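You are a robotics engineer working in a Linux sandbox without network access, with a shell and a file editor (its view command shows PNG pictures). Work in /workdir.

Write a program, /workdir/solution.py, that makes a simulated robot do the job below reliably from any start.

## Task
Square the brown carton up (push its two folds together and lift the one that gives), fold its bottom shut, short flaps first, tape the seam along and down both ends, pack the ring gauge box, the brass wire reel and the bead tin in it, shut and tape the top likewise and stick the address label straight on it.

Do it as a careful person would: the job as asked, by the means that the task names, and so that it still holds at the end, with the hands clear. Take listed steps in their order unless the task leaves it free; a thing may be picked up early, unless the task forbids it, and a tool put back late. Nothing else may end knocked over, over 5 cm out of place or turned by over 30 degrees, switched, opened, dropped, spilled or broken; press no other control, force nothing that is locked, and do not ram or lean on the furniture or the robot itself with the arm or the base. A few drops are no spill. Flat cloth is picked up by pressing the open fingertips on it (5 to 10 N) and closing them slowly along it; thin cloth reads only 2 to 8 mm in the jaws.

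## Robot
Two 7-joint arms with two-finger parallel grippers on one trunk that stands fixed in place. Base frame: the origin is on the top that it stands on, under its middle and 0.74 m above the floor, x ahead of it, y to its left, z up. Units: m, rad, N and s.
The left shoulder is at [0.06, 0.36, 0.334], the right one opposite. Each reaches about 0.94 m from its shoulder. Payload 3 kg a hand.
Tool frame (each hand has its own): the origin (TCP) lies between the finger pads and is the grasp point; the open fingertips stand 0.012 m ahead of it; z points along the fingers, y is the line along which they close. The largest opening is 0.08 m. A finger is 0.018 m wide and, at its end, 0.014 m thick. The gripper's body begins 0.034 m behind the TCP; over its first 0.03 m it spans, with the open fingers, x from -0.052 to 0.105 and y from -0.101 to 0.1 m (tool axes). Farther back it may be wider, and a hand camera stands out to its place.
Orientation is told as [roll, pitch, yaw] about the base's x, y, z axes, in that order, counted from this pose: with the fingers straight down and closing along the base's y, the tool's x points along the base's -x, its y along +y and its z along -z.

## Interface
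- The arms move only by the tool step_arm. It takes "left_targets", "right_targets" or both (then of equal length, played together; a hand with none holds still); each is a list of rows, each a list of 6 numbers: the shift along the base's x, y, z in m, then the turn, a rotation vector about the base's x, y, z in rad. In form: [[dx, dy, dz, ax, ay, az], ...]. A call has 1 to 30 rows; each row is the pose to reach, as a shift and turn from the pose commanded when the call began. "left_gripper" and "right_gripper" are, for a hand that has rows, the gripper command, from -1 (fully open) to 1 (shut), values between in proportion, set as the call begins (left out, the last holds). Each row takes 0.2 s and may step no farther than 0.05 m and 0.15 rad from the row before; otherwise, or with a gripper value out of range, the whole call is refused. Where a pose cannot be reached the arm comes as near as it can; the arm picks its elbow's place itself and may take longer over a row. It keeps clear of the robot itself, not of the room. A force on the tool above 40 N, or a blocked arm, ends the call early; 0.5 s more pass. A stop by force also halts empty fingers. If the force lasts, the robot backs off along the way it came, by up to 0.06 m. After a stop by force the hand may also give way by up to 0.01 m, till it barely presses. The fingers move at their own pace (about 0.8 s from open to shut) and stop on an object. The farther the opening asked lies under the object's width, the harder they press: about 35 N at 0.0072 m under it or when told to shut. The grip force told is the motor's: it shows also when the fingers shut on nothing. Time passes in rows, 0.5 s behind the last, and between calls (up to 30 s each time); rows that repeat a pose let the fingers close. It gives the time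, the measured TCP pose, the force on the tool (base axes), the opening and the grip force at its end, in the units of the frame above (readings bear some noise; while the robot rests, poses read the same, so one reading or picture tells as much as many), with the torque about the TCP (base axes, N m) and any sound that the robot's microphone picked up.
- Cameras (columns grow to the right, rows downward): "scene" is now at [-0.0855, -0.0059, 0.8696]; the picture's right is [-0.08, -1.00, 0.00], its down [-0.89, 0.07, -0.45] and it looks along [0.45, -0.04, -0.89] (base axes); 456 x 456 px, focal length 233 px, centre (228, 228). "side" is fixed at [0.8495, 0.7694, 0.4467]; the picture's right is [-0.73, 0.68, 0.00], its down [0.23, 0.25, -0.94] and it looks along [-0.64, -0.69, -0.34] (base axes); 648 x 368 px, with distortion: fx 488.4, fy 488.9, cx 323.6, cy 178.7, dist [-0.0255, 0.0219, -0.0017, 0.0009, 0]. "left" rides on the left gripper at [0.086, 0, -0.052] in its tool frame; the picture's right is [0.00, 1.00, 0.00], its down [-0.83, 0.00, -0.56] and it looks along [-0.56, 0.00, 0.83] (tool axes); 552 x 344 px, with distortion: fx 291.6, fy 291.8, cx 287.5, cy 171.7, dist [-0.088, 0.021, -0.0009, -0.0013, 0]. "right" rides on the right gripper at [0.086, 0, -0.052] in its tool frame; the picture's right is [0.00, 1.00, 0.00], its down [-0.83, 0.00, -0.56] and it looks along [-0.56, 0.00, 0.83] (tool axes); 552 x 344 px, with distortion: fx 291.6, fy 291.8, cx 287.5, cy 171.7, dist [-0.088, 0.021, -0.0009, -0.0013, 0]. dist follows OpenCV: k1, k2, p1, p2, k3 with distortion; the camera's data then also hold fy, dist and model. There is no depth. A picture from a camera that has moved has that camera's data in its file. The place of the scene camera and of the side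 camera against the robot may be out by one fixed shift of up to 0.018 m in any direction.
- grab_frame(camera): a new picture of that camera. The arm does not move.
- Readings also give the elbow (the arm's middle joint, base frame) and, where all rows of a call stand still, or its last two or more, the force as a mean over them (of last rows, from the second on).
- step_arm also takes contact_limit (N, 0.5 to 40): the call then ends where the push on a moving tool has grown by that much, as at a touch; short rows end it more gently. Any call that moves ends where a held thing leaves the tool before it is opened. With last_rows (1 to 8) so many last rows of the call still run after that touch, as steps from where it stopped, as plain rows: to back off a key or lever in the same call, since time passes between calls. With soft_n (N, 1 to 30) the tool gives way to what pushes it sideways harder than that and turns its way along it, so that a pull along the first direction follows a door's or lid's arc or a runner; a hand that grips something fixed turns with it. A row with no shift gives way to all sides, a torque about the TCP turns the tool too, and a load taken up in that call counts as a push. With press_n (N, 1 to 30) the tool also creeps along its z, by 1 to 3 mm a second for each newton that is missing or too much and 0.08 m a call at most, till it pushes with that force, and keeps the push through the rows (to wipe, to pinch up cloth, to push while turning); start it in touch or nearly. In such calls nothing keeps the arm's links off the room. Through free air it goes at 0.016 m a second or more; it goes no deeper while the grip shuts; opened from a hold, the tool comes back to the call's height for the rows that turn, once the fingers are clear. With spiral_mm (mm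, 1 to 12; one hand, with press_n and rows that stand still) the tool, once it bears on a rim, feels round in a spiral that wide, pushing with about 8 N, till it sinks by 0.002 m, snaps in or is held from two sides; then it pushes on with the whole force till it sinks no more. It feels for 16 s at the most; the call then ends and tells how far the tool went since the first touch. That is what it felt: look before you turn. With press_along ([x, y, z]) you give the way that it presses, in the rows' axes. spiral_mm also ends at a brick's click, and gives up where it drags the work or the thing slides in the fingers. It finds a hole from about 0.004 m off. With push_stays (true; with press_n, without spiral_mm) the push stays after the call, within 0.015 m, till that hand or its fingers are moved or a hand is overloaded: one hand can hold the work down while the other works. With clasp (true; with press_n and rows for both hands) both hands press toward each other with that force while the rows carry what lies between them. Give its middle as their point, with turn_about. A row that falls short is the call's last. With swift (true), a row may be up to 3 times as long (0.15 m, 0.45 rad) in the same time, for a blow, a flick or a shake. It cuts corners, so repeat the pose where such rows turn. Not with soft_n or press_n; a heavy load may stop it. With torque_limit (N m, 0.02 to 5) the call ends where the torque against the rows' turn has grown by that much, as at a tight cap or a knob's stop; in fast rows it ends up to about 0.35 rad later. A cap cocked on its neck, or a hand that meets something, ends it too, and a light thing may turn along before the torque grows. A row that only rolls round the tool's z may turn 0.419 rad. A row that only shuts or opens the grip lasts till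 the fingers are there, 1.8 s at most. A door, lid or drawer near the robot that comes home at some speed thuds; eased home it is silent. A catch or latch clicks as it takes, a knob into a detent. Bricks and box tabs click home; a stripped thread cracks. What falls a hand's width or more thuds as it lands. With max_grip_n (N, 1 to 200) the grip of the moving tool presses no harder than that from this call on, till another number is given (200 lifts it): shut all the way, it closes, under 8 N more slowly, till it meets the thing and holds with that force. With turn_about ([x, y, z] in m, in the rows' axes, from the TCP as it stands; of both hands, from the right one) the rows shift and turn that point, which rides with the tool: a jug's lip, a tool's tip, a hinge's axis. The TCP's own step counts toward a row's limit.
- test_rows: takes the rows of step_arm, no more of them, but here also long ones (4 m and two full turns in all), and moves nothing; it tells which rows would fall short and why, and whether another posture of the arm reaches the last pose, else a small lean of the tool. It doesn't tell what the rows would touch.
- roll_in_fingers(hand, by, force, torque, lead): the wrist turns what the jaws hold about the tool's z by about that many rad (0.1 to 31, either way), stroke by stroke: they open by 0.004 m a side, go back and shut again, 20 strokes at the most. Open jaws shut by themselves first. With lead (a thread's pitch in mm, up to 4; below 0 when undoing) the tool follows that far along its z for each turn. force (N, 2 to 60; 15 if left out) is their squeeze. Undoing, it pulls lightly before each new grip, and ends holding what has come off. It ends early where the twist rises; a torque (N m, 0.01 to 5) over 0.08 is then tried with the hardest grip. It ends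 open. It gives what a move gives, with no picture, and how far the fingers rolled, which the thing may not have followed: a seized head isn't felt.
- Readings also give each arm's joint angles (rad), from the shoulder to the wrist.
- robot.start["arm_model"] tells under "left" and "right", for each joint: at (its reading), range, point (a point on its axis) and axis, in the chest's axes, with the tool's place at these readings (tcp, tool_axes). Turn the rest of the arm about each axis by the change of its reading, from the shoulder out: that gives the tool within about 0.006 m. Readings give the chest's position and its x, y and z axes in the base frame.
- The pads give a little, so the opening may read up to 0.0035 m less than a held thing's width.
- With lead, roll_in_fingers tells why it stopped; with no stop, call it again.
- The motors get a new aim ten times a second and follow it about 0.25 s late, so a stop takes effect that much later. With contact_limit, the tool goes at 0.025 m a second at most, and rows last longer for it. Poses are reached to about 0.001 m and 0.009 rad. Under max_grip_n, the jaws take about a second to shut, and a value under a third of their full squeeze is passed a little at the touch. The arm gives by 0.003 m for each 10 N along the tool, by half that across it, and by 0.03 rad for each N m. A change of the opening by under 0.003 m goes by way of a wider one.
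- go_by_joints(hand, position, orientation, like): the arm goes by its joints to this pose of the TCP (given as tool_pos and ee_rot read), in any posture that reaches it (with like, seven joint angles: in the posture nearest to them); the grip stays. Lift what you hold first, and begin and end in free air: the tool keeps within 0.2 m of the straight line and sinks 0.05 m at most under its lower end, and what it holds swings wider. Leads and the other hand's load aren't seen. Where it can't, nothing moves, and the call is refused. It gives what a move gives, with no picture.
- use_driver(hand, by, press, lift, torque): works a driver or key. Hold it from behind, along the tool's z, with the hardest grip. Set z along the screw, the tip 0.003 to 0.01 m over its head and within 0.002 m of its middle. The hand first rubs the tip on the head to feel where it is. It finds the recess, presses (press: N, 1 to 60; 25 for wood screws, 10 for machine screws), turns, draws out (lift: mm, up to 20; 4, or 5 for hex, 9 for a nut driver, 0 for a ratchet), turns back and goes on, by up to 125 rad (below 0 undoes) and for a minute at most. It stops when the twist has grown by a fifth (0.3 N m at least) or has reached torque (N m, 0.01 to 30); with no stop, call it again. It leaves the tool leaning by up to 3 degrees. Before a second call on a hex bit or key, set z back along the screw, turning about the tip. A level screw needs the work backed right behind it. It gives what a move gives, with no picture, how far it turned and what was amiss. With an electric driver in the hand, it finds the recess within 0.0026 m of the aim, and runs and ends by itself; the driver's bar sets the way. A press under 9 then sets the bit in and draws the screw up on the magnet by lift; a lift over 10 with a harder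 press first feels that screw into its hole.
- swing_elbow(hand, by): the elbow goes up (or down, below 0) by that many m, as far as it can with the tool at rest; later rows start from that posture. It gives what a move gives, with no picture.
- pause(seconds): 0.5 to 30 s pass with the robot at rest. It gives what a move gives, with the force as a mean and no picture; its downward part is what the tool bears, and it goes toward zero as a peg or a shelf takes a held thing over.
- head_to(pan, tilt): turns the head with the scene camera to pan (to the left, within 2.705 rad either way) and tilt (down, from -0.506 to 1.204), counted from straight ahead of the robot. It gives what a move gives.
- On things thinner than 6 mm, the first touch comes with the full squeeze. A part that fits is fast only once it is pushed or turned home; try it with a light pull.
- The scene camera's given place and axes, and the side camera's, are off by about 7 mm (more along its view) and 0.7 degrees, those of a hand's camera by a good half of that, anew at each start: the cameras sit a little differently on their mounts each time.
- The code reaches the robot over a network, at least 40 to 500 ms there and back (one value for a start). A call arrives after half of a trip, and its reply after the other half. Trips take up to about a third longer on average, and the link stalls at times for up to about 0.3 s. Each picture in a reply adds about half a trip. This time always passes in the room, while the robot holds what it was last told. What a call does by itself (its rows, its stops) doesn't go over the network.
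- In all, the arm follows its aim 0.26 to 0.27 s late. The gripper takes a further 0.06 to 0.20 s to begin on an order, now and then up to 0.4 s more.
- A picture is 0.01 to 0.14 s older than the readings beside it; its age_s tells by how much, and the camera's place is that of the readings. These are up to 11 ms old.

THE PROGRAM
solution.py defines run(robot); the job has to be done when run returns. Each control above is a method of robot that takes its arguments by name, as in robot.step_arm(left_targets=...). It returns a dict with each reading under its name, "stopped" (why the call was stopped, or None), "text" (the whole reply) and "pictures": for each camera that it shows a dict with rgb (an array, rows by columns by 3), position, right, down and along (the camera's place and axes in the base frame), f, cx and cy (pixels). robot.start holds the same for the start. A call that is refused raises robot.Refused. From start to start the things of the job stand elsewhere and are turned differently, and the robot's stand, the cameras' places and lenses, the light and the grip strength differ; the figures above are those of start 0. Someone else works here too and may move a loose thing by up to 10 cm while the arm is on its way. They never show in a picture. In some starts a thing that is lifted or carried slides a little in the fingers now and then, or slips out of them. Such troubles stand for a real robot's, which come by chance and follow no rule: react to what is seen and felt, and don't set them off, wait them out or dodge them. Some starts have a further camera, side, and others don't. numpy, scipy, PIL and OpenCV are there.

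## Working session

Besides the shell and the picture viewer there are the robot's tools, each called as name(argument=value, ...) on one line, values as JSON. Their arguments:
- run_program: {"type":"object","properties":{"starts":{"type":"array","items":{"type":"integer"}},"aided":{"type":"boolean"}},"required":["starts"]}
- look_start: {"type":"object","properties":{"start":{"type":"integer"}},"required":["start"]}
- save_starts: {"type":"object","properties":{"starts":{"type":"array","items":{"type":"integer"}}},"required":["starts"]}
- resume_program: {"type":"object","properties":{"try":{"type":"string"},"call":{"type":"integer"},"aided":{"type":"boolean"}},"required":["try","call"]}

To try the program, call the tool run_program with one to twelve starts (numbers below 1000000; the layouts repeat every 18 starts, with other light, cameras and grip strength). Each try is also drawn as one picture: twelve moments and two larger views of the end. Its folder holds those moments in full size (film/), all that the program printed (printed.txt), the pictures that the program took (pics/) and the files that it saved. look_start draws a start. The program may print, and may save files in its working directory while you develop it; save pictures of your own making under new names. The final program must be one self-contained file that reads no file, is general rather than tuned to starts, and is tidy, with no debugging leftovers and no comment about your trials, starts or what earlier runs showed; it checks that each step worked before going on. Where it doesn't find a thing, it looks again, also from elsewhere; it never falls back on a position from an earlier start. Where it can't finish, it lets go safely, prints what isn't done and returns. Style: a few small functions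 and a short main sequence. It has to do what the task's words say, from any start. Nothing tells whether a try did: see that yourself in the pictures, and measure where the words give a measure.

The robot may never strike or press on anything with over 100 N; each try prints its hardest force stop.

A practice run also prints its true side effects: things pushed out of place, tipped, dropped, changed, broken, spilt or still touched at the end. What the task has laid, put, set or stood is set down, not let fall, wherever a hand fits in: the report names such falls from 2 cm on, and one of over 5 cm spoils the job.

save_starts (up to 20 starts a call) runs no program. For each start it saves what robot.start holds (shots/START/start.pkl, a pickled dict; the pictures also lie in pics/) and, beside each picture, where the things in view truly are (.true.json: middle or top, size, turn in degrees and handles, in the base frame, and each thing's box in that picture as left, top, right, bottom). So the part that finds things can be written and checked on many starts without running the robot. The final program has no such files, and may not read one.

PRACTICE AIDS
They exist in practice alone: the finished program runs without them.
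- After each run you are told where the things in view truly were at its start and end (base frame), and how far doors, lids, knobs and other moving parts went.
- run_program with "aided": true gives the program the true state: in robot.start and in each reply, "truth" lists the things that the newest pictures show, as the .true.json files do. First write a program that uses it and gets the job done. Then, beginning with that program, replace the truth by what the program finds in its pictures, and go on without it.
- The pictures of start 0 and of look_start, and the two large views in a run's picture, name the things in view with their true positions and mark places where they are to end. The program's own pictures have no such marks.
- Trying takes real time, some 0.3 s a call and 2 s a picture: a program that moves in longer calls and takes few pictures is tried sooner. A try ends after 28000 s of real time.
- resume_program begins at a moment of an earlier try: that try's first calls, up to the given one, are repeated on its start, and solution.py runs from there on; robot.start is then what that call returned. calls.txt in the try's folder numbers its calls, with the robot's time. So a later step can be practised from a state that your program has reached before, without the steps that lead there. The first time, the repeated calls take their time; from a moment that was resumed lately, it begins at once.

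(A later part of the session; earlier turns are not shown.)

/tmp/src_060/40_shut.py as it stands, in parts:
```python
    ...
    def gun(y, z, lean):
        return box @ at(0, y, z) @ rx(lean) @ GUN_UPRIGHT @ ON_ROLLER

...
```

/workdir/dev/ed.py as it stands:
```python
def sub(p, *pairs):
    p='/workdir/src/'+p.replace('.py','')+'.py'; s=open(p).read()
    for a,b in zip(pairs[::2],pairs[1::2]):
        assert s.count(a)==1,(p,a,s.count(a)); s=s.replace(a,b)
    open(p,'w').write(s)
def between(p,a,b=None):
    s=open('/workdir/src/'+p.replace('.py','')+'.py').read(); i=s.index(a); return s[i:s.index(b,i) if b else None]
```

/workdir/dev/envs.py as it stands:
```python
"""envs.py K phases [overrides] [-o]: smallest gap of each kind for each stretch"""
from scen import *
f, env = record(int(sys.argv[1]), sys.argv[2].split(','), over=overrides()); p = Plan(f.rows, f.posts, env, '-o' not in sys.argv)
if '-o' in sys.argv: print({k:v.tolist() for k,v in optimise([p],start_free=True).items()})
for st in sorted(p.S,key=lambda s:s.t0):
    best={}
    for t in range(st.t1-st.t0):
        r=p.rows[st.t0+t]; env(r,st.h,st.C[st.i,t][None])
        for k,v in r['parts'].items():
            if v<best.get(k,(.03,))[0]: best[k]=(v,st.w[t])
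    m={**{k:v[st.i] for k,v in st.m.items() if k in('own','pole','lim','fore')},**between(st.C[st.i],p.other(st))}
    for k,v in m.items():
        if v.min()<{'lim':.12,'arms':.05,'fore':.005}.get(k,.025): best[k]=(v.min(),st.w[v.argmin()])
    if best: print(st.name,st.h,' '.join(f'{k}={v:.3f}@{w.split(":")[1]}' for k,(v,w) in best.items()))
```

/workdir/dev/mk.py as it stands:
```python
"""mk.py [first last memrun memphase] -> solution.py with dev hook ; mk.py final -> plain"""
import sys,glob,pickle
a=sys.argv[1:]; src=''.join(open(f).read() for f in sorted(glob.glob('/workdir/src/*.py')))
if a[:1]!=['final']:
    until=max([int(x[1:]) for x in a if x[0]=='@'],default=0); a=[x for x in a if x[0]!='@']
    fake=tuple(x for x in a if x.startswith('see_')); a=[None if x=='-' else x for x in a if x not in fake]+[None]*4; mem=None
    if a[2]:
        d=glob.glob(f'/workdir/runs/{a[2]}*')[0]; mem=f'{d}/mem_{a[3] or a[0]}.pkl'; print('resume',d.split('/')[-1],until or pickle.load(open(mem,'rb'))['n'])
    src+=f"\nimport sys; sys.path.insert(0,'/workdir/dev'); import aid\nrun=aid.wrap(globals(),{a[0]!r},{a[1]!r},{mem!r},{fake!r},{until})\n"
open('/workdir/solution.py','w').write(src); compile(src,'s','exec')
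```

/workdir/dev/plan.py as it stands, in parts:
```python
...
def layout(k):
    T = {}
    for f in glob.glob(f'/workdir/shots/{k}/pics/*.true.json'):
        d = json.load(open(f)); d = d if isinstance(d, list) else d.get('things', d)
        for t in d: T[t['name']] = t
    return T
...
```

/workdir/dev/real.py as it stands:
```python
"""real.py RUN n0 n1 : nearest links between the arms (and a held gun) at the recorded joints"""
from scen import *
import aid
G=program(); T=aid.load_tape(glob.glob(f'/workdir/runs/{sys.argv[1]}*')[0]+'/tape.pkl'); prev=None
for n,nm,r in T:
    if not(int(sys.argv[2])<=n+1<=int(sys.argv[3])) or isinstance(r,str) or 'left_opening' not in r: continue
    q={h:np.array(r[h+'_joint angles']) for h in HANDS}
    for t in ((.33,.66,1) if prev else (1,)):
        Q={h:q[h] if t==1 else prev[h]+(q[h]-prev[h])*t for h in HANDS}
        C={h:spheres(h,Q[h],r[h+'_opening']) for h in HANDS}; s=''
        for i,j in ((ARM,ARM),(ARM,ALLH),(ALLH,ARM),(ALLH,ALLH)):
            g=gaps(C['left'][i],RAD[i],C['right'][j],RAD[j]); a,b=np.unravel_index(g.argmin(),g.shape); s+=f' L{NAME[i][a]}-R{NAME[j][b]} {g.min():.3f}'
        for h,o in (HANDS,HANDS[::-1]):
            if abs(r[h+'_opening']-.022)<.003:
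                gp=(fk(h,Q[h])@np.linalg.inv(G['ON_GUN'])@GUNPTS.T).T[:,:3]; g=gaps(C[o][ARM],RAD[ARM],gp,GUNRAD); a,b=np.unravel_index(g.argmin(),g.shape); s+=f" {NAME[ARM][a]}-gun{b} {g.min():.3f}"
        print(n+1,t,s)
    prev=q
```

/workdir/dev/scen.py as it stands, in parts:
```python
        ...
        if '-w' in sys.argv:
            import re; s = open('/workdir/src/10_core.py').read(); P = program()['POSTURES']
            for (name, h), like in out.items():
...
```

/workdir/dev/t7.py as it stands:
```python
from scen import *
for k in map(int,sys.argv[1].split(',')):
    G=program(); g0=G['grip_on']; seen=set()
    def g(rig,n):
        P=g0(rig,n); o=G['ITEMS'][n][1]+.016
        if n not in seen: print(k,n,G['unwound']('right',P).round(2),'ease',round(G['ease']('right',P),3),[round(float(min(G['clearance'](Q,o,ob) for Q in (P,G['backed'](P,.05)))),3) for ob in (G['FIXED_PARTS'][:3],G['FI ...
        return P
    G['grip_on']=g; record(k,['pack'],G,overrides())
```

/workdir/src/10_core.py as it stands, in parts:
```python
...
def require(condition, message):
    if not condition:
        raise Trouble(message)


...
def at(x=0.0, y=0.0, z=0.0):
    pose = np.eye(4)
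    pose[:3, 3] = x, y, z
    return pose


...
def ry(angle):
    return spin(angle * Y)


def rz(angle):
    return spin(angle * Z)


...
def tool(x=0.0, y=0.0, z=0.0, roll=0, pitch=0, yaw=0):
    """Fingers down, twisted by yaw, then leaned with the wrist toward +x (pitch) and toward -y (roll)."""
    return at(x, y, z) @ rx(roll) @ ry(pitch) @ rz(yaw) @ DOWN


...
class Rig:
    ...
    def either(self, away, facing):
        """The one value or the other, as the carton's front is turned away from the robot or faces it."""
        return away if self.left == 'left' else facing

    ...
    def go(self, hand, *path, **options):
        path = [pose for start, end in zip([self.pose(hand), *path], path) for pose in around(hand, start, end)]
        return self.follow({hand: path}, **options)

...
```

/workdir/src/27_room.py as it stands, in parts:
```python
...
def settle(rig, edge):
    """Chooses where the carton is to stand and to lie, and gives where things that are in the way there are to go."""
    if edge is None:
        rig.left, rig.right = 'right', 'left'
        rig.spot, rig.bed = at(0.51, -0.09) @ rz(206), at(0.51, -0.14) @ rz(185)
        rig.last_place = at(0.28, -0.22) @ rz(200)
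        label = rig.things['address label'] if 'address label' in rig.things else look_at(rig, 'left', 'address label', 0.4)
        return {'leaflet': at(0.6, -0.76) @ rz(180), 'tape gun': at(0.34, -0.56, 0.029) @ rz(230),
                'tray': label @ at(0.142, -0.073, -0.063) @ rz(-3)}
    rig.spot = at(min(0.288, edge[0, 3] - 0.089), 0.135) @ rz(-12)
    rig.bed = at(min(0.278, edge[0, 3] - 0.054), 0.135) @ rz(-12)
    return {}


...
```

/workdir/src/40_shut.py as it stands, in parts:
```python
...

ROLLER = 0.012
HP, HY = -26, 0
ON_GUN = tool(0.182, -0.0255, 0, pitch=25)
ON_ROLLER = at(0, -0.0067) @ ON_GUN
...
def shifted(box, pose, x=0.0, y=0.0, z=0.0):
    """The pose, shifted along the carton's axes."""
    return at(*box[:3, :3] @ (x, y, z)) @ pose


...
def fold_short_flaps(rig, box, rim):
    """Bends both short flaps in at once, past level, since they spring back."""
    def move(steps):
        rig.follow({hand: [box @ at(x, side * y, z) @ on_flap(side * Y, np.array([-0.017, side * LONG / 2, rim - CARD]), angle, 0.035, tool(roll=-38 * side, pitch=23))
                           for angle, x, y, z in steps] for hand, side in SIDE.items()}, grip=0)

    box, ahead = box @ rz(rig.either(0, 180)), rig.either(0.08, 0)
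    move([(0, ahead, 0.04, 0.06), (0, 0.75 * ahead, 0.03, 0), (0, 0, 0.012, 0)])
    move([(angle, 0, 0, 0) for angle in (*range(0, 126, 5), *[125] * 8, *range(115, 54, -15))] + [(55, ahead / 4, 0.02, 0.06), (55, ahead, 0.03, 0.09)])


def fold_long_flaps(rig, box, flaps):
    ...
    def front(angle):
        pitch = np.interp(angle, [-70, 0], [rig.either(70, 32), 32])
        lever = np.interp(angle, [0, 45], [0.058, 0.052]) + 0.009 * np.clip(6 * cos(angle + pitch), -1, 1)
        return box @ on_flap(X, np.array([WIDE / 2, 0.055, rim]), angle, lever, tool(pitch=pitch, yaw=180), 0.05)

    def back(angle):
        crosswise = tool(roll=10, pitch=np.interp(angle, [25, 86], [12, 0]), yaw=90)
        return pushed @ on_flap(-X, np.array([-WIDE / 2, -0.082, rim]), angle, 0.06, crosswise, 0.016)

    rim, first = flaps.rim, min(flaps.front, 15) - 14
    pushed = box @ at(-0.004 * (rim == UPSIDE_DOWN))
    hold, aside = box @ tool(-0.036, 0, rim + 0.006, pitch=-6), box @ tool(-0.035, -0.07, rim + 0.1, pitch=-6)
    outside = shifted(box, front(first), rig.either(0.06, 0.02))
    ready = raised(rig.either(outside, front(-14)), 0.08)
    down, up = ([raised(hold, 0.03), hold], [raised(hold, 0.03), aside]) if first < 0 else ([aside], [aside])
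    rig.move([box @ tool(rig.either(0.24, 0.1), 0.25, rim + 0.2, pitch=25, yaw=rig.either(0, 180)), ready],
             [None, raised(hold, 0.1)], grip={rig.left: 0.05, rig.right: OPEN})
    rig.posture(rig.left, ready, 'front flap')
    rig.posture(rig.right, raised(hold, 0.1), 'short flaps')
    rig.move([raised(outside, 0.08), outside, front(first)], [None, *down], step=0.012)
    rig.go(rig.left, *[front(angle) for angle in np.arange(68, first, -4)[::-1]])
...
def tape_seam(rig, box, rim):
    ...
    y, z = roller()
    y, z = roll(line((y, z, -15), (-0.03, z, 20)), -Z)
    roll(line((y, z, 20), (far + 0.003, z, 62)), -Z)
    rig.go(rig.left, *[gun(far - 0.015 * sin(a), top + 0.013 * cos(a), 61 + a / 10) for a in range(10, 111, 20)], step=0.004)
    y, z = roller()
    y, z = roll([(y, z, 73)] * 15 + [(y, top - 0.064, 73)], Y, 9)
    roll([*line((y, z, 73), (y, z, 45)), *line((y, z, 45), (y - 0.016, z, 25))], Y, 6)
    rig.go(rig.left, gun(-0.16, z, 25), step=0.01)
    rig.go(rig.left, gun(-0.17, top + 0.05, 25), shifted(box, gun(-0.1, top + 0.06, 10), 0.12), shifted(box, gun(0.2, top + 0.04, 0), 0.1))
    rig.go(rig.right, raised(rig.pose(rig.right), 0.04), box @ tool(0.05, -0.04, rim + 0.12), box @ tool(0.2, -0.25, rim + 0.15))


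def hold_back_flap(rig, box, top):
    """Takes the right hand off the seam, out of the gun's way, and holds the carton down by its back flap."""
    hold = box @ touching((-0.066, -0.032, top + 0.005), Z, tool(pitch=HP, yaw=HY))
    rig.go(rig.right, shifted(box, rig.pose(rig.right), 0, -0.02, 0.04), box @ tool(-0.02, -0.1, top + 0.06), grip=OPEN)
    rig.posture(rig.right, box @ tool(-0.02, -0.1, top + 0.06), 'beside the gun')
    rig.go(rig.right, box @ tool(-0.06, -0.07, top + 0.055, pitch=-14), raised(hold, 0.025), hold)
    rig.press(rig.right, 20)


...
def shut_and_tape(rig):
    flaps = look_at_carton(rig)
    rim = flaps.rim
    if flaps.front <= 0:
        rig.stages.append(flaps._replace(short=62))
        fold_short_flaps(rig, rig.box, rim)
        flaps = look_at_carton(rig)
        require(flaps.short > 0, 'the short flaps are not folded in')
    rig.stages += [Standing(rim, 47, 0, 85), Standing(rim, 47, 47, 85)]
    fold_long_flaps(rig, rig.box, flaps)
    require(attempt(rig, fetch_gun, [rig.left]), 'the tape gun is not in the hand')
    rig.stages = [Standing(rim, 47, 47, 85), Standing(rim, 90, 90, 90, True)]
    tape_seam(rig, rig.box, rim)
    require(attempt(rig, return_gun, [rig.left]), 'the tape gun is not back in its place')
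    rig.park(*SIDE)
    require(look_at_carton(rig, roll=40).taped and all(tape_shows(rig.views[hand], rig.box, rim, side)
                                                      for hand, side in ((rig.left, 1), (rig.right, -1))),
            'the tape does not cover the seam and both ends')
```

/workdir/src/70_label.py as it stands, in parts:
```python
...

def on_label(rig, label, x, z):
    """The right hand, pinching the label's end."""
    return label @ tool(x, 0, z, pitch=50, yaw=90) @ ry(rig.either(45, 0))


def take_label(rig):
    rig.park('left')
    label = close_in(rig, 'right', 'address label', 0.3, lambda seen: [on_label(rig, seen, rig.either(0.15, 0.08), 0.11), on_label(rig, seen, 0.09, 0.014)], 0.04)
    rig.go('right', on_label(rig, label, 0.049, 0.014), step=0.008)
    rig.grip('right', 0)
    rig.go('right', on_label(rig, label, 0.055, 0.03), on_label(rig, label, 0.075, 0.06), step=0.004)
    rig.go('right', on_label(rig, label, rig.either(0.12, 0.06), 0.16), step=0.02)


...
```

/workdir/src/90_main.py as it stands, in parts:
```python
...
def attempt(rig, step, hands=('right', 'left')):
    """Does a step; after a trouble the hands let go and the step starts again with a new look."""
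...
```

```bash
cd /workdir/dev; python - <<'E'
from ed import *
sub('40_shut', "Z, tool(pitch=HP, yaw=HY))", "Z, tool(pitch=rig.either(-26, -32)))", "HP, HY = -26, 0\n", "RX, RZ, RX2, RZ2 = 0.12, 0.06, 0.1, 0.04\n",
"shifted(box, gun(-0.1, top + 0.06, 10), 0.12), shifted(box, gun(0.2, top + 0.04, 0), 0.1))", "shifted(box, gun(-0.1, top + RZ, 10), RX), shifted(box, gun(0.2, top + RZ2, 0), RX2))")
E
for a in "leaflet=0.63,-0.775,180 RX=0.06 RX2=0.04 RZ=0.08 RZ2=0.08" "leaflet=0.6,-0.78,195 RX=0.1 RX2=0.02 RZ=0.08 RZ2=0.1" "leaflet=0.63,-0.775,170 RX=0.04 RX2=0.0 RZ=0.08 RZ2=0.1"; do echo == $a; python envs.py 4 tape,tape2 $a -o; done
```

```text
== leaflet=0.63,-0.775,180 RX=0.06 RX2=0.04 RZ=0.08 RZ2=0.08
{('back flap', 'left'): [-0.5, 0.6, 1.3, 2.2, -0.9, 0.7, 0.2], ('taping', 'right'): [-1.5, 1.1, 1.4, 2.2, -2.4, 0.1, 1.4], ('beside the gun', 'left'): [-0.6, 1.0, 1.6, 2.1, -1.1, 1.3, -1.3]}
taping right arms=0.049@tape+31
beside the gun left gun=0.025@tape+36 arms=0.049@tape+31
taping right leaflet=0.015@tape+19 feeder=0.016@tape+33
beside the gun left gun=0.025@tape+30
== leaflet=0.6,-0.78,195 RX=0.1 RX2=0.02 RZ=0.08 RZ2=0.1
{('back flap', 'left'): [-0.5, 0.6, 1.3, 2.2, -0.9, 0.7, 0.2], ('taping', 'right'): [-1.6, 1.6, 1.5, 2.4, -2.1, 0.5, 0.7], ('beside the gun', 'left'): [-0.6, 1.0, 1.6, 2.1, -1.1, 1.3, -1.3]}
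taping right lim=-0.147@tape+19 arms=0.049@tape+31
beside the gun left gun=0.025@tape+36 arms=0.049@tape+31
taping right feeder=0.016@tape+33 lim=-0.186@tape+19
beside the gun left gun=0.025@tape+30
== leaflet=0.63,-0.775,170 RX=0.04 RX2=0.0 RZ=0.08 RZ2=0.1
{('back flap', 'left'): [-0.5, 0.6, 1.3, 2.2, -0.9, 0.7, 0.2], ('taping', 'right'): [-1.6, 0.8, 1.5, 2.2, -2.3, -0.1, 1.5], ('beside the gun', 'left'): [-0.6, 1.0, 1.6, 2.1, -1.1, 1.3, -1.3]}
taping right arms=0.049@tape+31
beside the gun left gun=0.025@tape+36 arms=0.049@tape+31
taping right feeder=0.016@tape+33
beside the gun left gun=0.025@tape+36
```

```bash
cd /workdir/dev; python - <<'E'
from plan import *
for k in (3,4,5):
    T=layout(k)
    for n,t in T.items():
        if 'now' not in t: print(k,n,{a:b for a,b in t.items() if a not in('name','box')})
E
ls /workdir/runs/061_start3/film | head -20
```

```text
3 ring gauge box {'centre': [0.057, 0.128, 0.019], 'size': [0.085, 0.045, 0.03], 'yaw': 179.0, 'tilt': 0, 'foot_top_z': [0.004, 0.034]}
3 brown carton inside {'top': [0.051, -0.185, 0.079], 'size': [0.198, 0.138], 'yaw': -90.0}
3 brass wire reel {'centre': [0.101, 0.212, 0.017], 'size': [0.05, 0.05, 0.026], 'yaw': 179.0, 'tilt': 0, 'foot_top_z': [0.004, 0.03]}
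3 bead tin {'centre': [0.015, 0.214, 0.018], 'size': [0.047, 0.047, 0.028], 'yaw': 179.0, 'tilt': 0, 'foot_top_z': [0.004, 0.032]}
3 address label {'centre': [0.27, 0.08, 0.075], 'size': [0.076, 0.114, 0.0], 'yaw': -90.0, 'tilt': 0, 'foot_top_z': [0.075, 0.076]}
3 carton leaflet {'centre': [0.516, -0.26, 0.133], 'size': [0.42, 0.193, 0.265], 'yaw': -90.0, 'tilt': 0, 'foot_top_z': [0.0, 0.265]}
3 label feeder {'centre': [0.296, 0.08, 0.038], 'size': [0.12, 0.118, 0.075], 'yaw': -90.0, 'tilt': 0, 'foot_top_z': [0.0, 0.075]}
4 brown carton {'centre': [0.083, -0.171, 0.002], 'size': [0.21, 0.101, 0.004], 'yaw': -103.0, 'tilt': 0, 'foot_top_z': [0.0, 0.004]}
4 ring gauge box {'centre': [0.086, 0.197, 0.019], 'size': [0.085, 0.045, 0.03], 'yaw': 1.0, 'tilt': 0, 'foot_top_z': [0.004, 0.034]}
4 brown carton inside {'top': [0.04, -0.161, 0.079], 'size': [0.198, 0.138], 'yaw': -103.0}
4 brass wire reel {'centre': [0.046, 0.11, 0.017], 'size': [0.05, 0.05, 0.026], 'yaw': 1.0, 'tilt': 0, 'foot_top_z': [0.004, 0.03]}
4 bead tin {'centre': [0.132, 0.113, 0.018], 'size': [0.047, 0.047, 0.028], 'yaw': 1.0, 'tilt': 0, 'foot_top_z': [0.004, 0.032]}
4 address label {'centre': [0.25, 0.057, 0.075], 'size': [0.076, 0.114, 0.0], 'yaw': -105.0, 'tilt': 0, 'foot_top_z': [0.075, 0.076]}
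4 carton leaflet {'centre': [0.513, -0.234, 0.133], 'size': [0.42, 0.193, 0.265], 'yaw': -82.0, 'tilt': 0, 'foot_top_z': [0.0, 0.265]}
4 label feeder {'centre': [0.275, 0.05, 0.038], 'size': [0.12, 0.118, 0.075], 'yaw': -105.0, 'tilt': 0, 'foot_top_z': [0.0, 0.075]}
4 red tape gun {'centre': [0.145, -0.546, 0.029], 'size': [0.307, 0.125, 0.058], 'yaw': -3.0, 'tilt': 0, 'foot_top_z': [0.0, 0.058], 'handles': [[0.051, -0.558, 0.029]]}
5 brown carton {'centre': [0.06, 0.162, 0.002], 'size': [0.21, 0.101, 0.004], 'yaw': 151.0, 'tilt': 0, 'foot_top_z': [0.0, 0.004]}
5 ring gauge box {'centre': [0.315, 0.031, 0.019], 'size': [0.085, 0.045, 0.03], 'yaw': 31.0, 'tilt': 0, 'foot_top_z': [0.004, 0.034]}
5 brown carton inside {'top': [0.081, 0.201, 0.079], 'size': [0.198, 0.138], 'yaw': 151.0}
5 brass wire reel {'centre': [0.322, -0.064, 0.017], 'size': [0.05, 0.05, 0.026], 'yaw': 31.0, 'tilt': 0, 'foot_top_z': [0.004, 0.03]}
5 bead tin {'centre': [0.396, -0.02, 0.018], 'size': [0.047, 0.047, 0.028], 'yaw': 31.0, 'tilt': 0, 'foot_top_z': [0.004, 0.032]}
5 address label {'centre': [0.16, -0.09, 0.075], 'size': [0.076, 0.114, 0.0], 'yaw': 104.0, 'tilt': 0, 'foot_top_z': [0.075, 0.076]}
5 picking tray {'centre': [0.338, -0.008, 0.006], 'size': [0.18, 0.18, 0.012], 'yaw': 31.0, 'tilt': 0, 'foot_top_z': [0.0, 0.012]}
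00_0s.png
01_54s.png
02_100s.png
03_150s.png
04_226s.png
05_317s.png
06_454s.png
07_559s.png
08_655s.png
09_777s.png
10_915s.png
11_995s.png
```

```bash
cd /workdir/dev; python - <<'E'
from ed import *
sub('40_shut', "RX, RZ, RX2, RZ2 = 0.12, 0.06, 0.1, 0.04\n", "FP, FR, FY, FO = 32, 0, 180, 0.02\n",
"    rig.go(rig.left, gun(-0.17, top + 0.05, 25), shifted(box, gun(-0.1, top + RZ, 10), RX), shifted(box, gun(0.2, top + RZ2, 0), RX2))",
"""    aside, above = rig.either((0.12, 0.05), (0.04, 0.09))
    rig.go(rig.left, gun(-0.17, top + 0.05, 25), *[shifted(box, gun(y, top + above, lean), aside) for y, lean in ((-0.1, 10), (0.2, 0))])""",
"[rig.either(70, 32), 32])", "[rig.either(70, FP), 32])", "tool(pitch=pitch, yaw=180), 0.05)", "tool(roll=np.interp(angle, [-70, 0], [FR, 0]), pitch=pitch, yaw=FY), 0.05)", "rig.either(0.06, 0.02))", "rig.either(0.06, FO))")
sub('27_room', "at(0.6, -0.76) @ rz(180)", "at(0.63, -0.77) @ rz(177)")
E
for a in "FP=32" "FP=22" "FP=32 FR=20" "FP=25 FR=15" "FP=32 FY=0"  "FP=32 FR=20 FY=0" ; do echo == $a; python envs.py 4 long,long2 $a -o; done
```

```text
== FP=32
{('front flap', 'right'): [-1.7, 0.9, 2.0, 2.8, -1.5, 0.6, 1.0], ('short flaps', 'left'): [-0.0, 0.6, 0.9, 1.7, -0.4, 1.0, -1.7], ('back flap', 'left'): [-0.1, 0.1, 0.6, 2.1, -0.3, 0.7, -0.4]}
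front flap right own=0.011@fold+21
front flap right lim=0.037@fold+21 own=-0.023@fold+21
== FP=22
{('front flap', 'right'): [-1.7, 1.1, 2.2, 2.8, -1.2, 0.9, 0.8], ('short flaps', 'left'): [-0.0, 0.6, 0.9, 1.7, -0.4, 1.0, -1.7], ('back flap', 'left'): [-0.1, 0.1, 0.6, 2.1, -0.3, 0.7, -0.4]}
front flap right own=0.016@fold+21
front flap right lim=0.074@fold+21 own=-0.014@fold+21
== FP=32 FR=20
{('front flap', 'right'): [1.4, -1.1, -1.0, 2.8, -1.3, 0.9, 0.9], ('short flaps', 'left'): [-0.0, 0.6, 0.9, 1.7, -0.4, 1.0, -1.7], ('back flap', 'left'): [-0.1, 0.1, 0.6, 2.1, -0.3, 0.7, -0.4]}
front flap right own=0.011@fold+21
front flap right lim=0.029@fold+21 own=-0.023@fold+21
== FP=25 FR=15
{('front flap', 'right'): [-1.6, 1.2, 2.1, 2.8, -1.4, 1.1, 0.9], ('short flaps', 'left'): [-0.0, 0.6, 0.9, 1.7, -0.4, 1.0, -1.7], ('back flap', 'left'): [-0.1, 0.1, 0.6, 2.1, -0.3, 0.7, -0.4]}
front flap right own=0.011@fold+21
front flap right lim=0.075@fold+21 own=-0.013@fold+21
== FP=32 FY=0
{('front flap', 'right'): [1.4, -1.1, -1.0, 2.8, -1.3, 0.9, -2.3], ('short flaps', 'left'): [0.1, 0.6, 0.7, 1.7, -0.3, 1.0, -1.8], ('back flap', 'left'): [0.1, 0.2, 0.5, 2.2, -0.4, 0.5, -0.3]}
front flap right own=0.011@fold+21 arms=0.037@fold+23 cross=0.000@fold+22
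short flaps left arms=0.037@fold+23 cross=0.000@fold+22
front flap right lim=0.033@fold+21 own=-0.024@fold+21 arms=0.037@fold+23 cross=0.000@fold+22
short flaps left arms=0.037@fold+23 cross=0.000@fold+22
== FP=32 FR=20 FY=0
{('front flap', 'right'): [1.5, -1.1, -1.0, 2.8, -1.4, 1.0, -2.3], ('short flaps', 'left'): [0.1, 0.6, 0.7, 1.7, -0.3, 1.0, -1.8], ('back flap', 'left'): [0.1, 0.2, 0.5, 2.2, -0.4, 0.5, -0.3]}
front flap right own=0.009@fold+21 arms=0.037@fold+23 cross=0.000@fold+22
short flaps left arms=0.037@fold+23 cross=0.000@fold+22
front flap right lim=0.027@fold+21 own=-0.023@fold+21 arms=0.037@fold+23 cross=0.000@fold+22
short flaps left arms=0.037@fold+23 cross=0.000@fold+22
```

```bash
cd /workdir/dev; cat grid.py; for s in 0.54,-0.07,206 0.55,-0.08,202 0.54,-0.09,208; do echo == $s; ( time python envs.py 4 long2,tape2,tape spot=$s FP=25 FO=0.012 -o ) 2>&1 | grep -v '^$\|user\|sys'; done
```

```text
"""grid.py LAYOUT phases key xs ys yaws [overrides]: cost of the best postures for each site"""
import os; os.environ['OMP_NUM_THREADS']=os.environ['OPENBLAS_NUM_THREADS']='1'
from scen import *
import itertools, multiprocessing as mp, io, contextlib
ks, phases, key = sys.argv[1].split(','), sys.argv[2].split(','), sys.argv[3].split(','); xs, ys, yaws = [[float(v) for v in a.split(',')] for a in sys.argv[4:7]]
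def one(site):
    plans = []
    for k in ks:
        for ph in (phases if '-s' in sys.argv else [None]):
            f, env = record(int(k), [ph] if ph else phases, over={**overrides(), **{n: site for n in key}}); plans.append(Plan(f.rows, f.posts, env))
    for p in plans:
        if '-p' not in sys.argv:
            for st in p.S:
                if st.name == 'park' and len(st.w) < 3: st.m = {k: v * 0 + 1 for k, v in st.m.items()}
    optimise(plans, rounds=2, start_free=True); out = io.StringIO()
    with contextlib.redirect_stdout(out): c = sum(p.report() for p in plans)
    return c, site, ' '.join(sorted({w.split('@')[0] for w in out.getvalue().split() if '=' in w and 'jump' not in w or w == 'DEAD'}))
if __name__ == '__main__':
    R = sorted(mp.Pool(2).map(one, list(itertools.product(xs, ys, yaws))))
    for c, site, why in R[:int(os.environ.get('N', 10))]: print(round(c, 1), site, why[:150])
== 0.54,-0.07,206
{('front flap', 'right'): [-1.6, 0.9, 1.9, 2.7, -1.5, 0.7, 1.0], ('short flaps', 'left'): [-0.3, 1.0, 1.2, 1.7, -0.9, 1.3, -1.5], ('back flap', 'left'): [-0.6, 0.6, 1.2, 2.0, -0.9, 0.8, 0.0], ('taping', 'right'): [-1.4, 1.0, 1.4, 2.1, -2.5, 0.0, 1.6], ('beside the gun', 'left'): [-0.6, 0.9, 1.3, 2.1, -1.0, 1.1, -1.4]}
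front flap right own=0.018@fold+21
taping right leaflet=-0.003@tape+19 feeder=0.017@tape+33
beside the gun left wall=0.001@tape+38 gun=0.017@tape+37
taping right pole=0.011@tape+33 arms=0.045@tape+31
beside the gun left wall=0.001@hold+5 gun=0.015@tape+37 arms=0.045@tape+31
real	0m4.275s
== 0.55,-0.08,202
{('front flap', 'right'): [-1.6, 0.8, 1.9, 2.7, -1.5, 0.7, 1.1], ('short flaps', 'left'): [-0.1, 0.9, 1.1, 1.6, -0.7, 1.2, -1.7], ('back flap', 'left'): [-0.5, 0.6, 1.1, 2.0, -0.9, 0.7, -0.1], ('taping', 'right'): [-1.5, 1.0, 1.4, 2.2, -2.5, 0.1, 1.5], ('beside the gun', 'left'): [-0.6, 1.0, 1.5, 2.0, -1.1, 1.3, -1.5]}
front flap right own=0.019@fold+21
taping right leaflet=0.015@tape+19 feeder=0.026@tape+33
beside the gun left wall=-0.014@tape+38 gun=0.003@tape+37
taping right pole=-0.005@tape+33
beside the gun left wall=-0.014@tape+38 gun=0.001@tape+37
real	0m4.036s
== 0.54,-0.09,208
{('front flap', 'right'): [-1.6, 0.9, 1.9, 2.7, -1.5, 0.7, 0.9], ('short flaps', 'left'): [-0.2, 1.0, 1.2, 1.6, -0.8, 1.2, -1.5], ('back flap', 'left'): [-0.5, 0.6, 1.2, 2.1, -0.8, 0.7, 0.1], ('taping', 'right'): [-1.4, 0.7, 1.4, 2.0, -2.3, -0.2, 1.6], ('beside the gun', 'left'): [-0.6, 0.8, 1.4, 2.0, -0.9, 1.2, -1.4]}
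front flap right own=0.013@fold+21
taping right leaflet=-0.020@tape+19 feeder=0.016@tape+33 lim=0.114@tape+19
beside the gun left wall=0.007@tape+38 gun=0.019@tape+30
taping right leaflet=0.015@tape+19 lim=0.060@tape+19
beside the gun left wall=0.007@hold+5 gun=0.021@tape+30
real	0m4.180s
```

```bash
cd /workdir/dev; python - <<'E'
from ed import *
sub('40_shut', "FP, FR, FY, FO = 32, 0, 180, 0.02\n", "",
"np.interp(angle, [-70, 0], [rig.either(70, FP), 32])", "np.interp(angle, *rig.either(([-70, 0], [70, 32]), ([-70, 20], [15, 32])))", "tool(roll=np.interp(angle, [-70, 0], [FR, 0]), pitch=pitch, yaw=FY), 0.05)", "tool(pitch=pitch, yaw=180), 0.05)", "rig.either(0.06, FO))", "rig.either(0.06, 0.015))")
E
for s in 0.51,-0.09,206 0.52,-0.08,205 0.525,-0.075,205; do echo == $s;  python envs.py 4 long,long2,tape2,tape spot=$s -o ; done
```

```text
== 0.51,-0.09,206
{('front flap', 'right'): [-1.6, 1.1, 2.1, 2.7, -1.2, 1.0, 0.8], ('short flaps', 'left'): [-0.3, 1.0, 1.3, 1.7, -0.9, 1.2, -1.5], ('back flap', 'left'): [-0.7, 0.5, 1.4, 2.1, -0.8, 0.9, -0.0], ('taping', 'right'): [-1.5, 1.1, 1.4, 2.2, -2.4, 0.1, 1.4], ('beside the gun', 'left'): [-0.6, 1.0, 1.4, 2.1, -1.1, 1.2, -1.3]}
front flap right own=0.005@fold+21
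taping right leaflet=0.024@tape+19 feeder=0.016@tape+33
beside the gun left gun=0.023@tape+37
taping right arms=0.049@tape+31
beside the gun left gun=0.023@tape+37 arms=0.049@tape+31
== 0.52,-0.08,205
{('front flap', 'right'): [-1.6, 1.0, 1.9, 2.7, -1.4, 0.9, 0.9], ('short flaps', 'left'): [-0.3, 1.0, 1.3, 1.7, -0.9, 1.3, -1.5], ('back flap', 'left'): [-0.6, 0.6, 1.2, 2.1, -1.0, 0.8, 0.0], ('taping', 'right'): [-1.6, 0.8, 1.5, 2.2, -2.3, -0.1, 1.6], ('beside the gun', 'left'): [-0.6, 1.0, 1.4, 2.1, -1.1, 1.2, -1.3]}
front flap right own=0.016@fold+21
taping right leaflet=0.020@tape+19 feeder=0.016@tape+33
beside the gun left wall=0.020@tape+38 gun=0.021@tape+30
taping right pole=0.021@tape+33 arms=0.040@tape+31
beside the gun left wall=0.020@hold+5 gun=0.022@tape+37 arms=0.040@tape+31
== 0.525,-0.075,205
{('front flap', 'right'): [-1.6, 1.0, 2.1, 2.7, -1.2, 1.0, 0.8], ('short flaps', 'left'): [-0.3, 1.0, 1.3, 1.7, -0.9, 1.3, -1.5], ('back flap', 'left'): [-0.6, 0.6, 1.2, 2.1, -0.9, 0.7, 0.0], ('taping', 'right'): [-1.5, 0.8, 1.5, 2.1, -2.3, -0.1, 1.6], ('beside the gun', 'left'): [-0.7, 0.9, 1.5, 2.1, -1.0, 1.2, -1.4]}
front flap right own=0.021@fold+21
taping right leaflet=0.016@tape+19 feeder=0.016@tape+33
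beside the gun left wall=0.015@tape+38 gun=0.019@tape+30
taping right pole=0.016@tape+33 arms=0.038@tape+31
beside the gun left wall=0.015@hold+5 gun=0.018@tape+37 arms=0.038@tape+31
```

```bash
cd /workdir/dev; python - <<'E'
from ed import *
sub('27_room', "at(0.51, -0.09) @ rz(206), at(0.51", "at(0.516, -0.088) @ rz(206), at(0.51")
E
time python scen.py 3,4 square,stand,shut,lay,stand2,splay,pack,shut2,stick -o -w | sed 's/\[.*\] //'
```

```text
left fold right [0.5, 0.0, -0.6, 2.5, 0.6, 0.7, -0.6]
right fold left [0.5, 0.3, 0.2, 2.1, -0.1, 0.7, -0.7]
upper flap left [0.5, 0.1, 0.7, 2.4, -1.3, 0.8, 0.5]
front flap right [1.5, -1.1, -1.0, 2.7, -1.2, 1.0, 0.8]
short flaps left [-0.3, 1.0, 1.3, 1.7, -0.9, 1.3, -1.5]
back flap left [-0.6, 0.6, 1.2, 2.1, -1.0, 0.8, 0.1]
gun out right [-2.1, 0.4, 2.0, 2.2, -0.1, 1.2, 1.0]
taping right [-1.8, 0.8, 1.6, 2.3, -2.3, -0.1, 1.6]
beside the gun left [-0.2, 0.2, 0.9, 2.2, -0.2, 0.9, -1.8]
gun back right [-1.2, -0.3, 0.9, 2.2, 0.5, 1.3, 0.6]
left end right [-1.5, -0.9, 1.6, 2.6, 2.1, 1.4, -3.5]
right end left [-0.6, 0.5, 1.6, 2.6, -2.0, 1.1, 1.1]
splaying right [2.0, -0.9, -1.4, 2.4, -1.1, 1.1, 0.7]
picking right [0.3, 0.5, 0.7, 1.8, 0.5, 1.5, 0.9]
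3 park L sv=0.037@stand_up:stan+10
3 park R env=-0.015@fold_short_flaps:fold+7
3 front flap R jump=3.0
3 gun out R jump=2.7
3 beside the gun L env=-0.001@tape_seam:tape+37
3 park L lim4=0.048@lay_down:lay_+16
3 left end R jump=2.9
3 right end L jump=3.0
3 park L sv=0.037@stand_up:stan+10
3 splaying R jump=3.2
3 park L arms=0.035@pick:pick+16 cross=0.004@pick:pick+16
3 picking R arms=0.035@pick:pick+16 cross=0.004@pick:pick+16
3 park R env=-0.015@fold_short_flaps:fold+7
3 front flap R own=0.010@fold_long_flaps:fold+21 jump=3.4
3 gun out R jump=2.7
3 beside the gun L env=0.008@tape_seam:tape+30
3 total 47.3
4 park L env=-0.010@slide:slid+29
4 park L sv=0.037@stand_up:stan+10
4 front flap R jump=3.0
4 gun out R jump=2.7
4 beside the gun L env=-0.001@tape_seam:tape+37
4 park L lim4=0.048@lay_down:lay_+16
4 left end R jump=2.9
4 right end L env=0.011@lay_down:lay_+19 jump=3.0
4 park L sv=0.037@stand_up:stan+10
4 splaying R jump=3.2
4 park L cross=0.017@pick:pick+16
4 picking R cross=0.017@pick:pick+16
4 front flap R own=0.010@fold_long_flaps:fold+21 jump=3.4
4 gun out R jump=2.7
4 beside the gun L env=0.008@tape_seam:tape+30
4 park R pole=-0.028@close_in:clos+4
4 total 45.2
real	0m25.369s
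user	0m23.977s
sys	0m1.530s
```

```bash
cd /workdir/dev; python - <<'E'
import re
s=open('/workdir/src/10_core.py').read()
s=s.replace("[-0.2, 0.2, 0.9, 2.2, -0.2, 0.9, -1.8]","[-0.6, 1.0, 1.5, 2.1, -1.1, 1.2, -1.3]"); open('/workdir/src/10_core.py','w').write(s)
E
cat why.py; python why.py 3 pack; python envs.py 3 shut,lay,shut2;  python why.py 4 stick; python t7.py 3,4
```

```text
"""why.py K phases : which links come near the pole / the other base"""
from scen import *
f, env = record(int(sys.argv[1]), sys.argv[2].split(','), over=overrides()); p = Plan(f.rows, f.posts, env, True)
for st in sorted(p.S,key=lambda s:s.t0):
    C=st.C[st.i]; g=gaps(C[:,ALL],RAD[ALL],POLE[:,:3],POLE[:,3]); last=None
    for t in range(len(C)):
        if g[t].min()<.015:
            i,j=np.unravel_index(g[t].argmin(),g[t].shape)
            print(st.name,st.h,st.w[t],NAME[ALL][i],POLE[j,:3],'%.3f'%g[t].min(),f.G['unwound'](st.h,p.rows[st.t0+t]['P'][st.h]).round(2),st.Q[st.i,t].round(1))
    A=st.C[st.i]; B=p.other(st); g=gaps(A[:,ALL],RAD[ALL],B,RAD)
    for t in range(len(A)):
        if g[t].min()<.03:
            i,j=np.unravel_index(g[t].argmin(),g[t].shape)
            print(st.name,st.h,st.w[t],NAME[ALL][i],NAME[j],'%.3f'%g[t].min(),f.G['unwound'](st.h,p.rows[st.t0+t]['P'][st.h]).round(2),st.Q[st.i,t].round(1))
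picking right pick:pick+16 hand [0.06 0.   0.09] 0.013 [ 0.11  0.11  0.03  1.05 19.97 -0.   -3.  ] [0.7 0.5 0.6 2.4 0.1 0.4 1.2]
picking right pick:pick+16 hand [0.06 0.   0.09] 0.013 [ 0.11  0.11  0.03  1.05 19.97 -0.   -3.  ] [0.7 0.5 0.6 2.4 0.1 0.4 1.2]
picking right pick:pick+15 cam base 0.018 [  0.08   0.19   0.07  12.12  -7.     0.   240.  ] [ 0.7  0.6  0.7  2.2 -1.2  0.5 -1.7]
picking right pick:pick+16 cam base 0.008 [  0.08   0.19   0.05  12.12  -7.     0.   240.  ] [ 0.8  0.7  0.7  2.2 -1.3  0.5 -1.7]
picking right pick:pick+16 cam base 0.004 [  0.09   0.2    0.03  12.12  -7.     0.   240.  ] [ 0.8  0.7  0.6  2.2 -1.3  0.5 -1.7]
picking right pick:pick+16 cam base 0.004 [  0.09   0.2    0.03  12.12  -7.     0.   240.  ] [ 0.8  0.7  0.6  2.2 -1.3  0.5 -1.7]
picking right pick:pick+18 cam base 0.018 [  0.08   0.19   0.07  12.12  -7.     0.   240.  ] [ 0.7  0.6  0.7  2.2 -1.2  0.5 -1.7]
park left carton=0.004@fold+8
park right wall=-0.015@fold+7 carton=0.004@fold+8
front flap right carton=0.023@fold+24
short flaps left carton=0.024@fold+21
taping right arms=0.049@tape+31
beside the gun left wall=0.024@hold+5 gun=0.023@tape+37 arms=0.049@tape+31
park left lim=0.048@lay_+16
left end right wall=0.016@lay_+27 lim=0.108@lay_+19
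right end left feeder=0.020@lay_+19
park left carton=0.004@fold+8
park right wall=-0.015@fold+7 carton=0.004@fold+8
front flap right carton=0.023@fold+24 own=0.010@fold+21
short flaps left carton=0.024@fold+21
taping right leaflet=0.015@tape+19 feeder=0.016@tape+33
beside the gun left wall=0.024@tape+38 gun=0.022@tape+37
park right close_in:clos+4 l6 [-0.04  0.    0.37] 0.010 [  0.2    0.07   0.2  -11.29 -36.49   0.   222.45] [ 0.4  0.1  1.   2.4 -0.9  1.1 -1.8]
park right close_in:clos+4 l6 [-0.04  0.    0.37] -0.000 [  0.19   0.08   0.19 -11.84 -40.42   0.   233.3 ] [ 0.5  0.1  1.1  2.4 -1.   1.1 -1.9]
park right close_in:clos+4 l6 [-0.04  0.    0.33] -0.012 [  0.18   0.08   0.19 -12.39 -44.36   0.   244.15] [ 0.5  0.2  1.1  2.4 -1.   1.2 -2. ]
park right close_in:clos+4 l6 [-0.04  0.    0.33] -0.026 [  0.17   0.08   0.19 -12.94 -48.3    0.   255.  ] [ 0.6  0.3  1.1  2.4 -1.1  1.3 -2.1]
park right close_in:clos+4 l6 [-0.04  0.    0.33] -0.024 [  0.17   0.08   0.15 -12.94 -48.3    0.   255.  ] [ 0.6  0.4  1.   2.3 -1.2  1.4 -2. ]
park right close_in:clos+4 l6 [-0.03  0.    0.3 ] -0.026 [  0.17   0.08   0.12 -12.94 -48.3    0.   255.  ] [ 0.7  0.5  0.9  2.3 -1.2  1.4 -2. ]
park right close_in:clos+4 l6 [-0.03  0.    0.26] -0.026 [  0.16   0.08   0.09 -12.94 -48.3    0.   255.  ] [ 0.7  0.6  0.9  2.3 -1.3  1.4 -1.9]
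park right take_label:take+3 l6 [-0.03  0.    0.26] -0.005 [  0.19   0.07   0.09 -12.94 -48.3    0.   255.  ] [ 0.7  0.6  0.9  2.3 -1.3  1.4 -1.9]
park right take_label:take+3 l6 [-0.03  0.    0.26] 0.007 [  0.2    0.07   0.09 -12.94 -48.3    0.   255.  ] [ 0.7  0.5  0.9  2.3 -1.3  1.3 -1.9]
park right take_label:take+4 l6 [-0.03  0.    0.26] 0.007 [  0.2    0.07   0.09 -12.94 -48.3    0.   255.  ] [ 0.7  0.5  0.9  2.3 -1.3  1.3 -1.9]
park right take_label:take+5 l6 [-0.03  0.    0.26] -0.001 [  0.19   0.07   0.11 -12.94 -48.3    0.   255.  ] [ 0.7  0.5  0.9  2.3 -1.3  1.4 -2. ]
park right take_label:take+5 l6 [-0.03  0.    0.3 ] -0.016 [  0.18   0.08   0.13 -12.94 -48.3    0.   255.  ] [ 0.7  0.4  0.9  2.3 -1.2  1.4 -2. ]
park right take_label:take+5 l6 [-0.03  0.    0.3 ] -0.018 [  0.18   0.08   0.14 -12.94 -48.3    0.   255.  ] [ 0.7  0.4  1.   2.3 -1.2  1.4 -2. ]
park right take_label:take+6 l6 [-0.04  0.    0.33] -0.017 [  0.18   0.08   0.17 -12.94 -48.3    0.   255.  ] [ 0.6  0.3  1.   2.4 -1.1  1.3 -2.1]
park right take_label:take+6 l6 [-0.04  0.    0.37] -0.015 [  0.19   0.07   0.2  -12.94 -48.3    0.   255.  ] [ 0.5  0.2  1.1  2.4 -1.1  1.3 -2.2]
park right take_label:take+6 l6 [-0.04  0.    0.37] -0.019 [  0.19   0.07   0.24 -12.94 -48.3    0.   255.  ] [ 0.5  0.   1.1  2.4 -0.9  1.2 -2.3]
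park right stick_label:stic+9 l6 [-0.04  0.    0.37] -0.007 [  0.2    0.07   0.24 -11.13 -46.1    0.   247.84] [ 0.4 -0.1  1.1  2.4 -0.9  1.1 -2.3]
park right stick_label:stic+9 l6 [-0.04  0.    0.37] 0.006 [  0.21   0.06   0.24  -9.32 -43.91   0.   240.69] [ 0.4 -0.2  1.   2.5 -0.8  1.  -2.2]
3 ring gauge box [ 0.11  0.11  0.03  1.05 19.97 -0.   -3.  ] ease 0.184 [0.027, 0.055, 0.033, 0.016]
3 brass wire reel [  0.17   0.19   0.03   5.18  19.32  -0.   -15.  ] ease 0.184 [0.1, 0.042, 0.017, 0.044]
3 bead tin [  0.09   0.2    0.03  12.12  -7.     0.   240.  ] ease 0.173 [0.063, 0.009, 0.053, 0.053]
4 ring gauge box [  0.13   0.21   0.03   9.89  30.43  -0.   -18.  ] ease 0.184 [0.098, 0.012, 0.038, 0.017]
4 brass wire reel [ 0.08  0.14  0.03 -5.18 19.32  0.   15.  ] ease 0.184 [0.032, 0.016, 0.04, 0.022]
4 bead tin [  0.16   0.11   0.03  -6.93  -4.     0.   120.  ] ease 0.186 [0.029, 0.023, 0.012, 0.012]
```

```bash
cd /workdir/dev; python - <<'E'
from ed import *
sub('70_label', "ry(rig.either(45, 0))", "ry(rig.either(45, LS))", "def on_label(", "LS = 0\ndef on_label(")
sub('40_shut', "tool(roll=-38 * side, pitch=23)", "tool(roll=-38 * side, pitch=SP)", "ROLLER = 0.012\n", "ROLLER = 0.012\nSP = 23\n")
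E
for a in -45 -30 30 45; do echo == $a; for k in 3 4; do python envs.py $k stick LS=$a; done; done; for a in 18 14; do python envs.py 3 short,short2 SP=$a; done
```

```text
== -45
park right arms=-0.057@take+6
park left arms=-0.057@take+6
park right arms=-0.071@take+6
park left arms=-0.071@take+6
== -30
park right pole=0.025@clos+4 arms=0.001@take+6
park left arms=0.001@take+6
park right arms=-0.036@take+6
park left arms=-0.036@take+6
== 30
park right wall=-0.009@stic+17 lim=-0.008@take+3 pole=-0.014@clos+4
park right pole=-0.069@clos+4
== 45
park right wall=-0.056@stic+18 lim=-4.116@take+6 fore=-0.061@park+321 pole=-0.014@clos+4 arms=0.038@stic+14
park left arms=0.038@stic+14
park right wall=-0.002@stic+17 lim=0.032@take+3 pole=-0.019@clos+4 arms=-0.038@stic+14
park left arms=-0.038@stic+14
park right wall=-0.000@fold+7
park right wall=0.013@fold+7
```

```bash
cd /workdir/dev; python - <<'E'
from ed import *
sub('70_label', "on_label(rig, seen, rig.either(0.15, 0.08), 0.11), on_label(rig, seen, 0.09, 0.014)]", "on_label(rig, seen, rig.either(0.15, 0.06), 0.11), on_label(rig, seen, rig.either(0.09, 0.072), 0.014)]", "rig.either(0.12, 0.06), 0.16)", "rig.either(0.12, 0.04), 0.14)")
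E
for a in -20 -15 -10; do echo == $a; for k in 3 4; do python envs.py $k stick LS=$a; done; done; python envs.py 0 stick LS=45
```

```text
== -20
park right pole=0.003@take+5 arms=0.037@take+6
park left arms=0.037@take+6
park right arms=0.003@clos+4
park left arms=0.003@clos+4
== -15
park right pole=-0.003@take+5
park right pole=0.010@take+5 arms=0.024@clos+4
park left arms=0.024@clos+4
== -10
park right pole=-0.003@take+5
park right pole=-0.004@take+5 arms=0.045@clos+4
park left arms=0.045@clos+4
```

```bash
cd /workdir/dev; python - <<'E'
from ed import *
sub('70_label', "ry(rig.either(45, LS))", "ry(rig.either(45, -10))", "LS = 0\n", "")
sub('40_shut', "pitch=SP)", "pitch=23)", "SP = 23\n", "", "rig.either(0.08, 0)\n    move([(0, ahead", "rig.either(0.08, -0.025)\n    move([(0, ahead")
E
python envs.py 3 short,short2;python envs.py 3 short spot=0.52,-0.09,200; python envs.py 3 make,put;  python envs.py 4 make,put; python real.py 061_start3 60 75 2>&1 | head -20
```

```text
park right wall=-0.005@fold+7
park right wall=0.015@fold+7
park right leaflet=-0.054@slid+21 wall=0.015@slid+30
park right feeder=-0.013@slid+29 pole=-0.003@slid+17
park right wall=0.015@slid+17
park right feeder=-0.013@slid+25 pole=-0.001@slid+30
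park right leaflet=-0.055@slid+30
park right lim=0.109@slid+24
park right lim=0.114@slid+29 pole=-0.007@slid+24
park right lim=0.039@slid+25 pole=-0.004@slid+30
61 1  Ll4-Rl4 0.453 Ll2-Rcam 0.755 Lhand-Rl2 0.757 Lhand-Rhand 0.830
63 0.33  Ll4-Rl4 0.454 Ll2-Rcam 0.756 Lhand-Rl2 0.757 Lhand-Rhand 0.831
63 0.66  Ll4-Rl4 0.454 Ll2-Rcam 0.757 Lcam-Rl2 0.758 Lhand-Rhand 0.832
63 1  Ll4-Rl4 0.455 Ll2-Rcam 0.758 Lcam-Rl2 0.758 Lhand-Rhand 0.832
64 0.33  Ll4-Rl4 0.450 Ll2-Rhand 0.652 Lhand-Rl6 0.720 Lhand-Rhand 0.733
64 0.66  Ll4-Rl4 0.445 Ll2-Rhand 0.547 Lhand-Rl6 0.646 Lhand-Rhand 0.653
64 1  Ll4-Rl4 0.440 Ll2-Rhand 0.450 Lhand-Rl6 0.577 Lhand-Rhand 0.603
66 0.33  Ll4-Rl4 0.444 Ll2-Rhand 0.544 Lhand-Rl6 0.644 Lhand-Rhand 0.651
66 0.66  Ll4-Rl4 0.448 Ll2-Rhand 0.650 Lhand-Rl6 0.719 Lhand-Rhand 0.731
66 1  Ll4-Rl4 0.453 Ll2-Rhand 0.760 Lcam-Rl2 0.758 Lhand-Rhand 0.835
67 0.33  Ll4-Rl4 0.454 Ll6-Rhand 0.589 Lhand-Rl2 0.575 Lhand-Rhand 0.606
67 0.66  Ll6-Rl2 0.297 Ll7-Rhand 0.369 Lhand-Rl2 0.326 Lhand-Rhand 0.419
67 1  Ll7-Rl2 0.069 Ll7-Rcam 0.360 Lbox-Rbase 0.086 Lhand-Rcam 0.418
68 0.33  Ll7-Rl2 0.069 Ll7-Rcam 0.361 Lbox-Rbase 0.083 Lhand-Rcam 0.422
68 0.66  Ll7-Rl2 0.069 Ll7-Rcam 0.362 Lbox-Rbase 0.081 Lhand-Rcam 0.427
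68 1  Ll7-Rl2 0.070 Ll7-Rcam 0.364 Lbox-Rbase 0.079 Lhand-Rcam 0.433
69 0.33  Ll7-Rl2 0.105 Ll7-Rcam 0.317 Lhand-Rbase 0.097 Lhand-Rfing 0.400
69 0.66  Ll7-Rl2 0.178 Ll7-Rhand 0.292 Lhand-Rbase 0.151 Lhand-Rfing 0.381
69 1  Ll6-Rl2 0.248 Ll7-Rhand 0.288 Lhand-Rbase 0.237 Lbox-Rfing 0.379
70 0.33  Ll6-Rl2 0.270 Ll7-Rhand 0.281 Lhand-Rbase 0.273 Lbox-Rfing 0.376
```

```bash
cd /workdir/dev; python - <<'E'
from ed import *
sub('40_shut', """    require(attempt(rig, return_gun, [rig.left]), 'the tape gun is not back in its place')
""", """    if not attempt(rig, return_gun, [rig.left]):
        print('the tape gun is not back in its place')
""")
E
cd ..; python dev/mk.py
```

```text
(no output)
```

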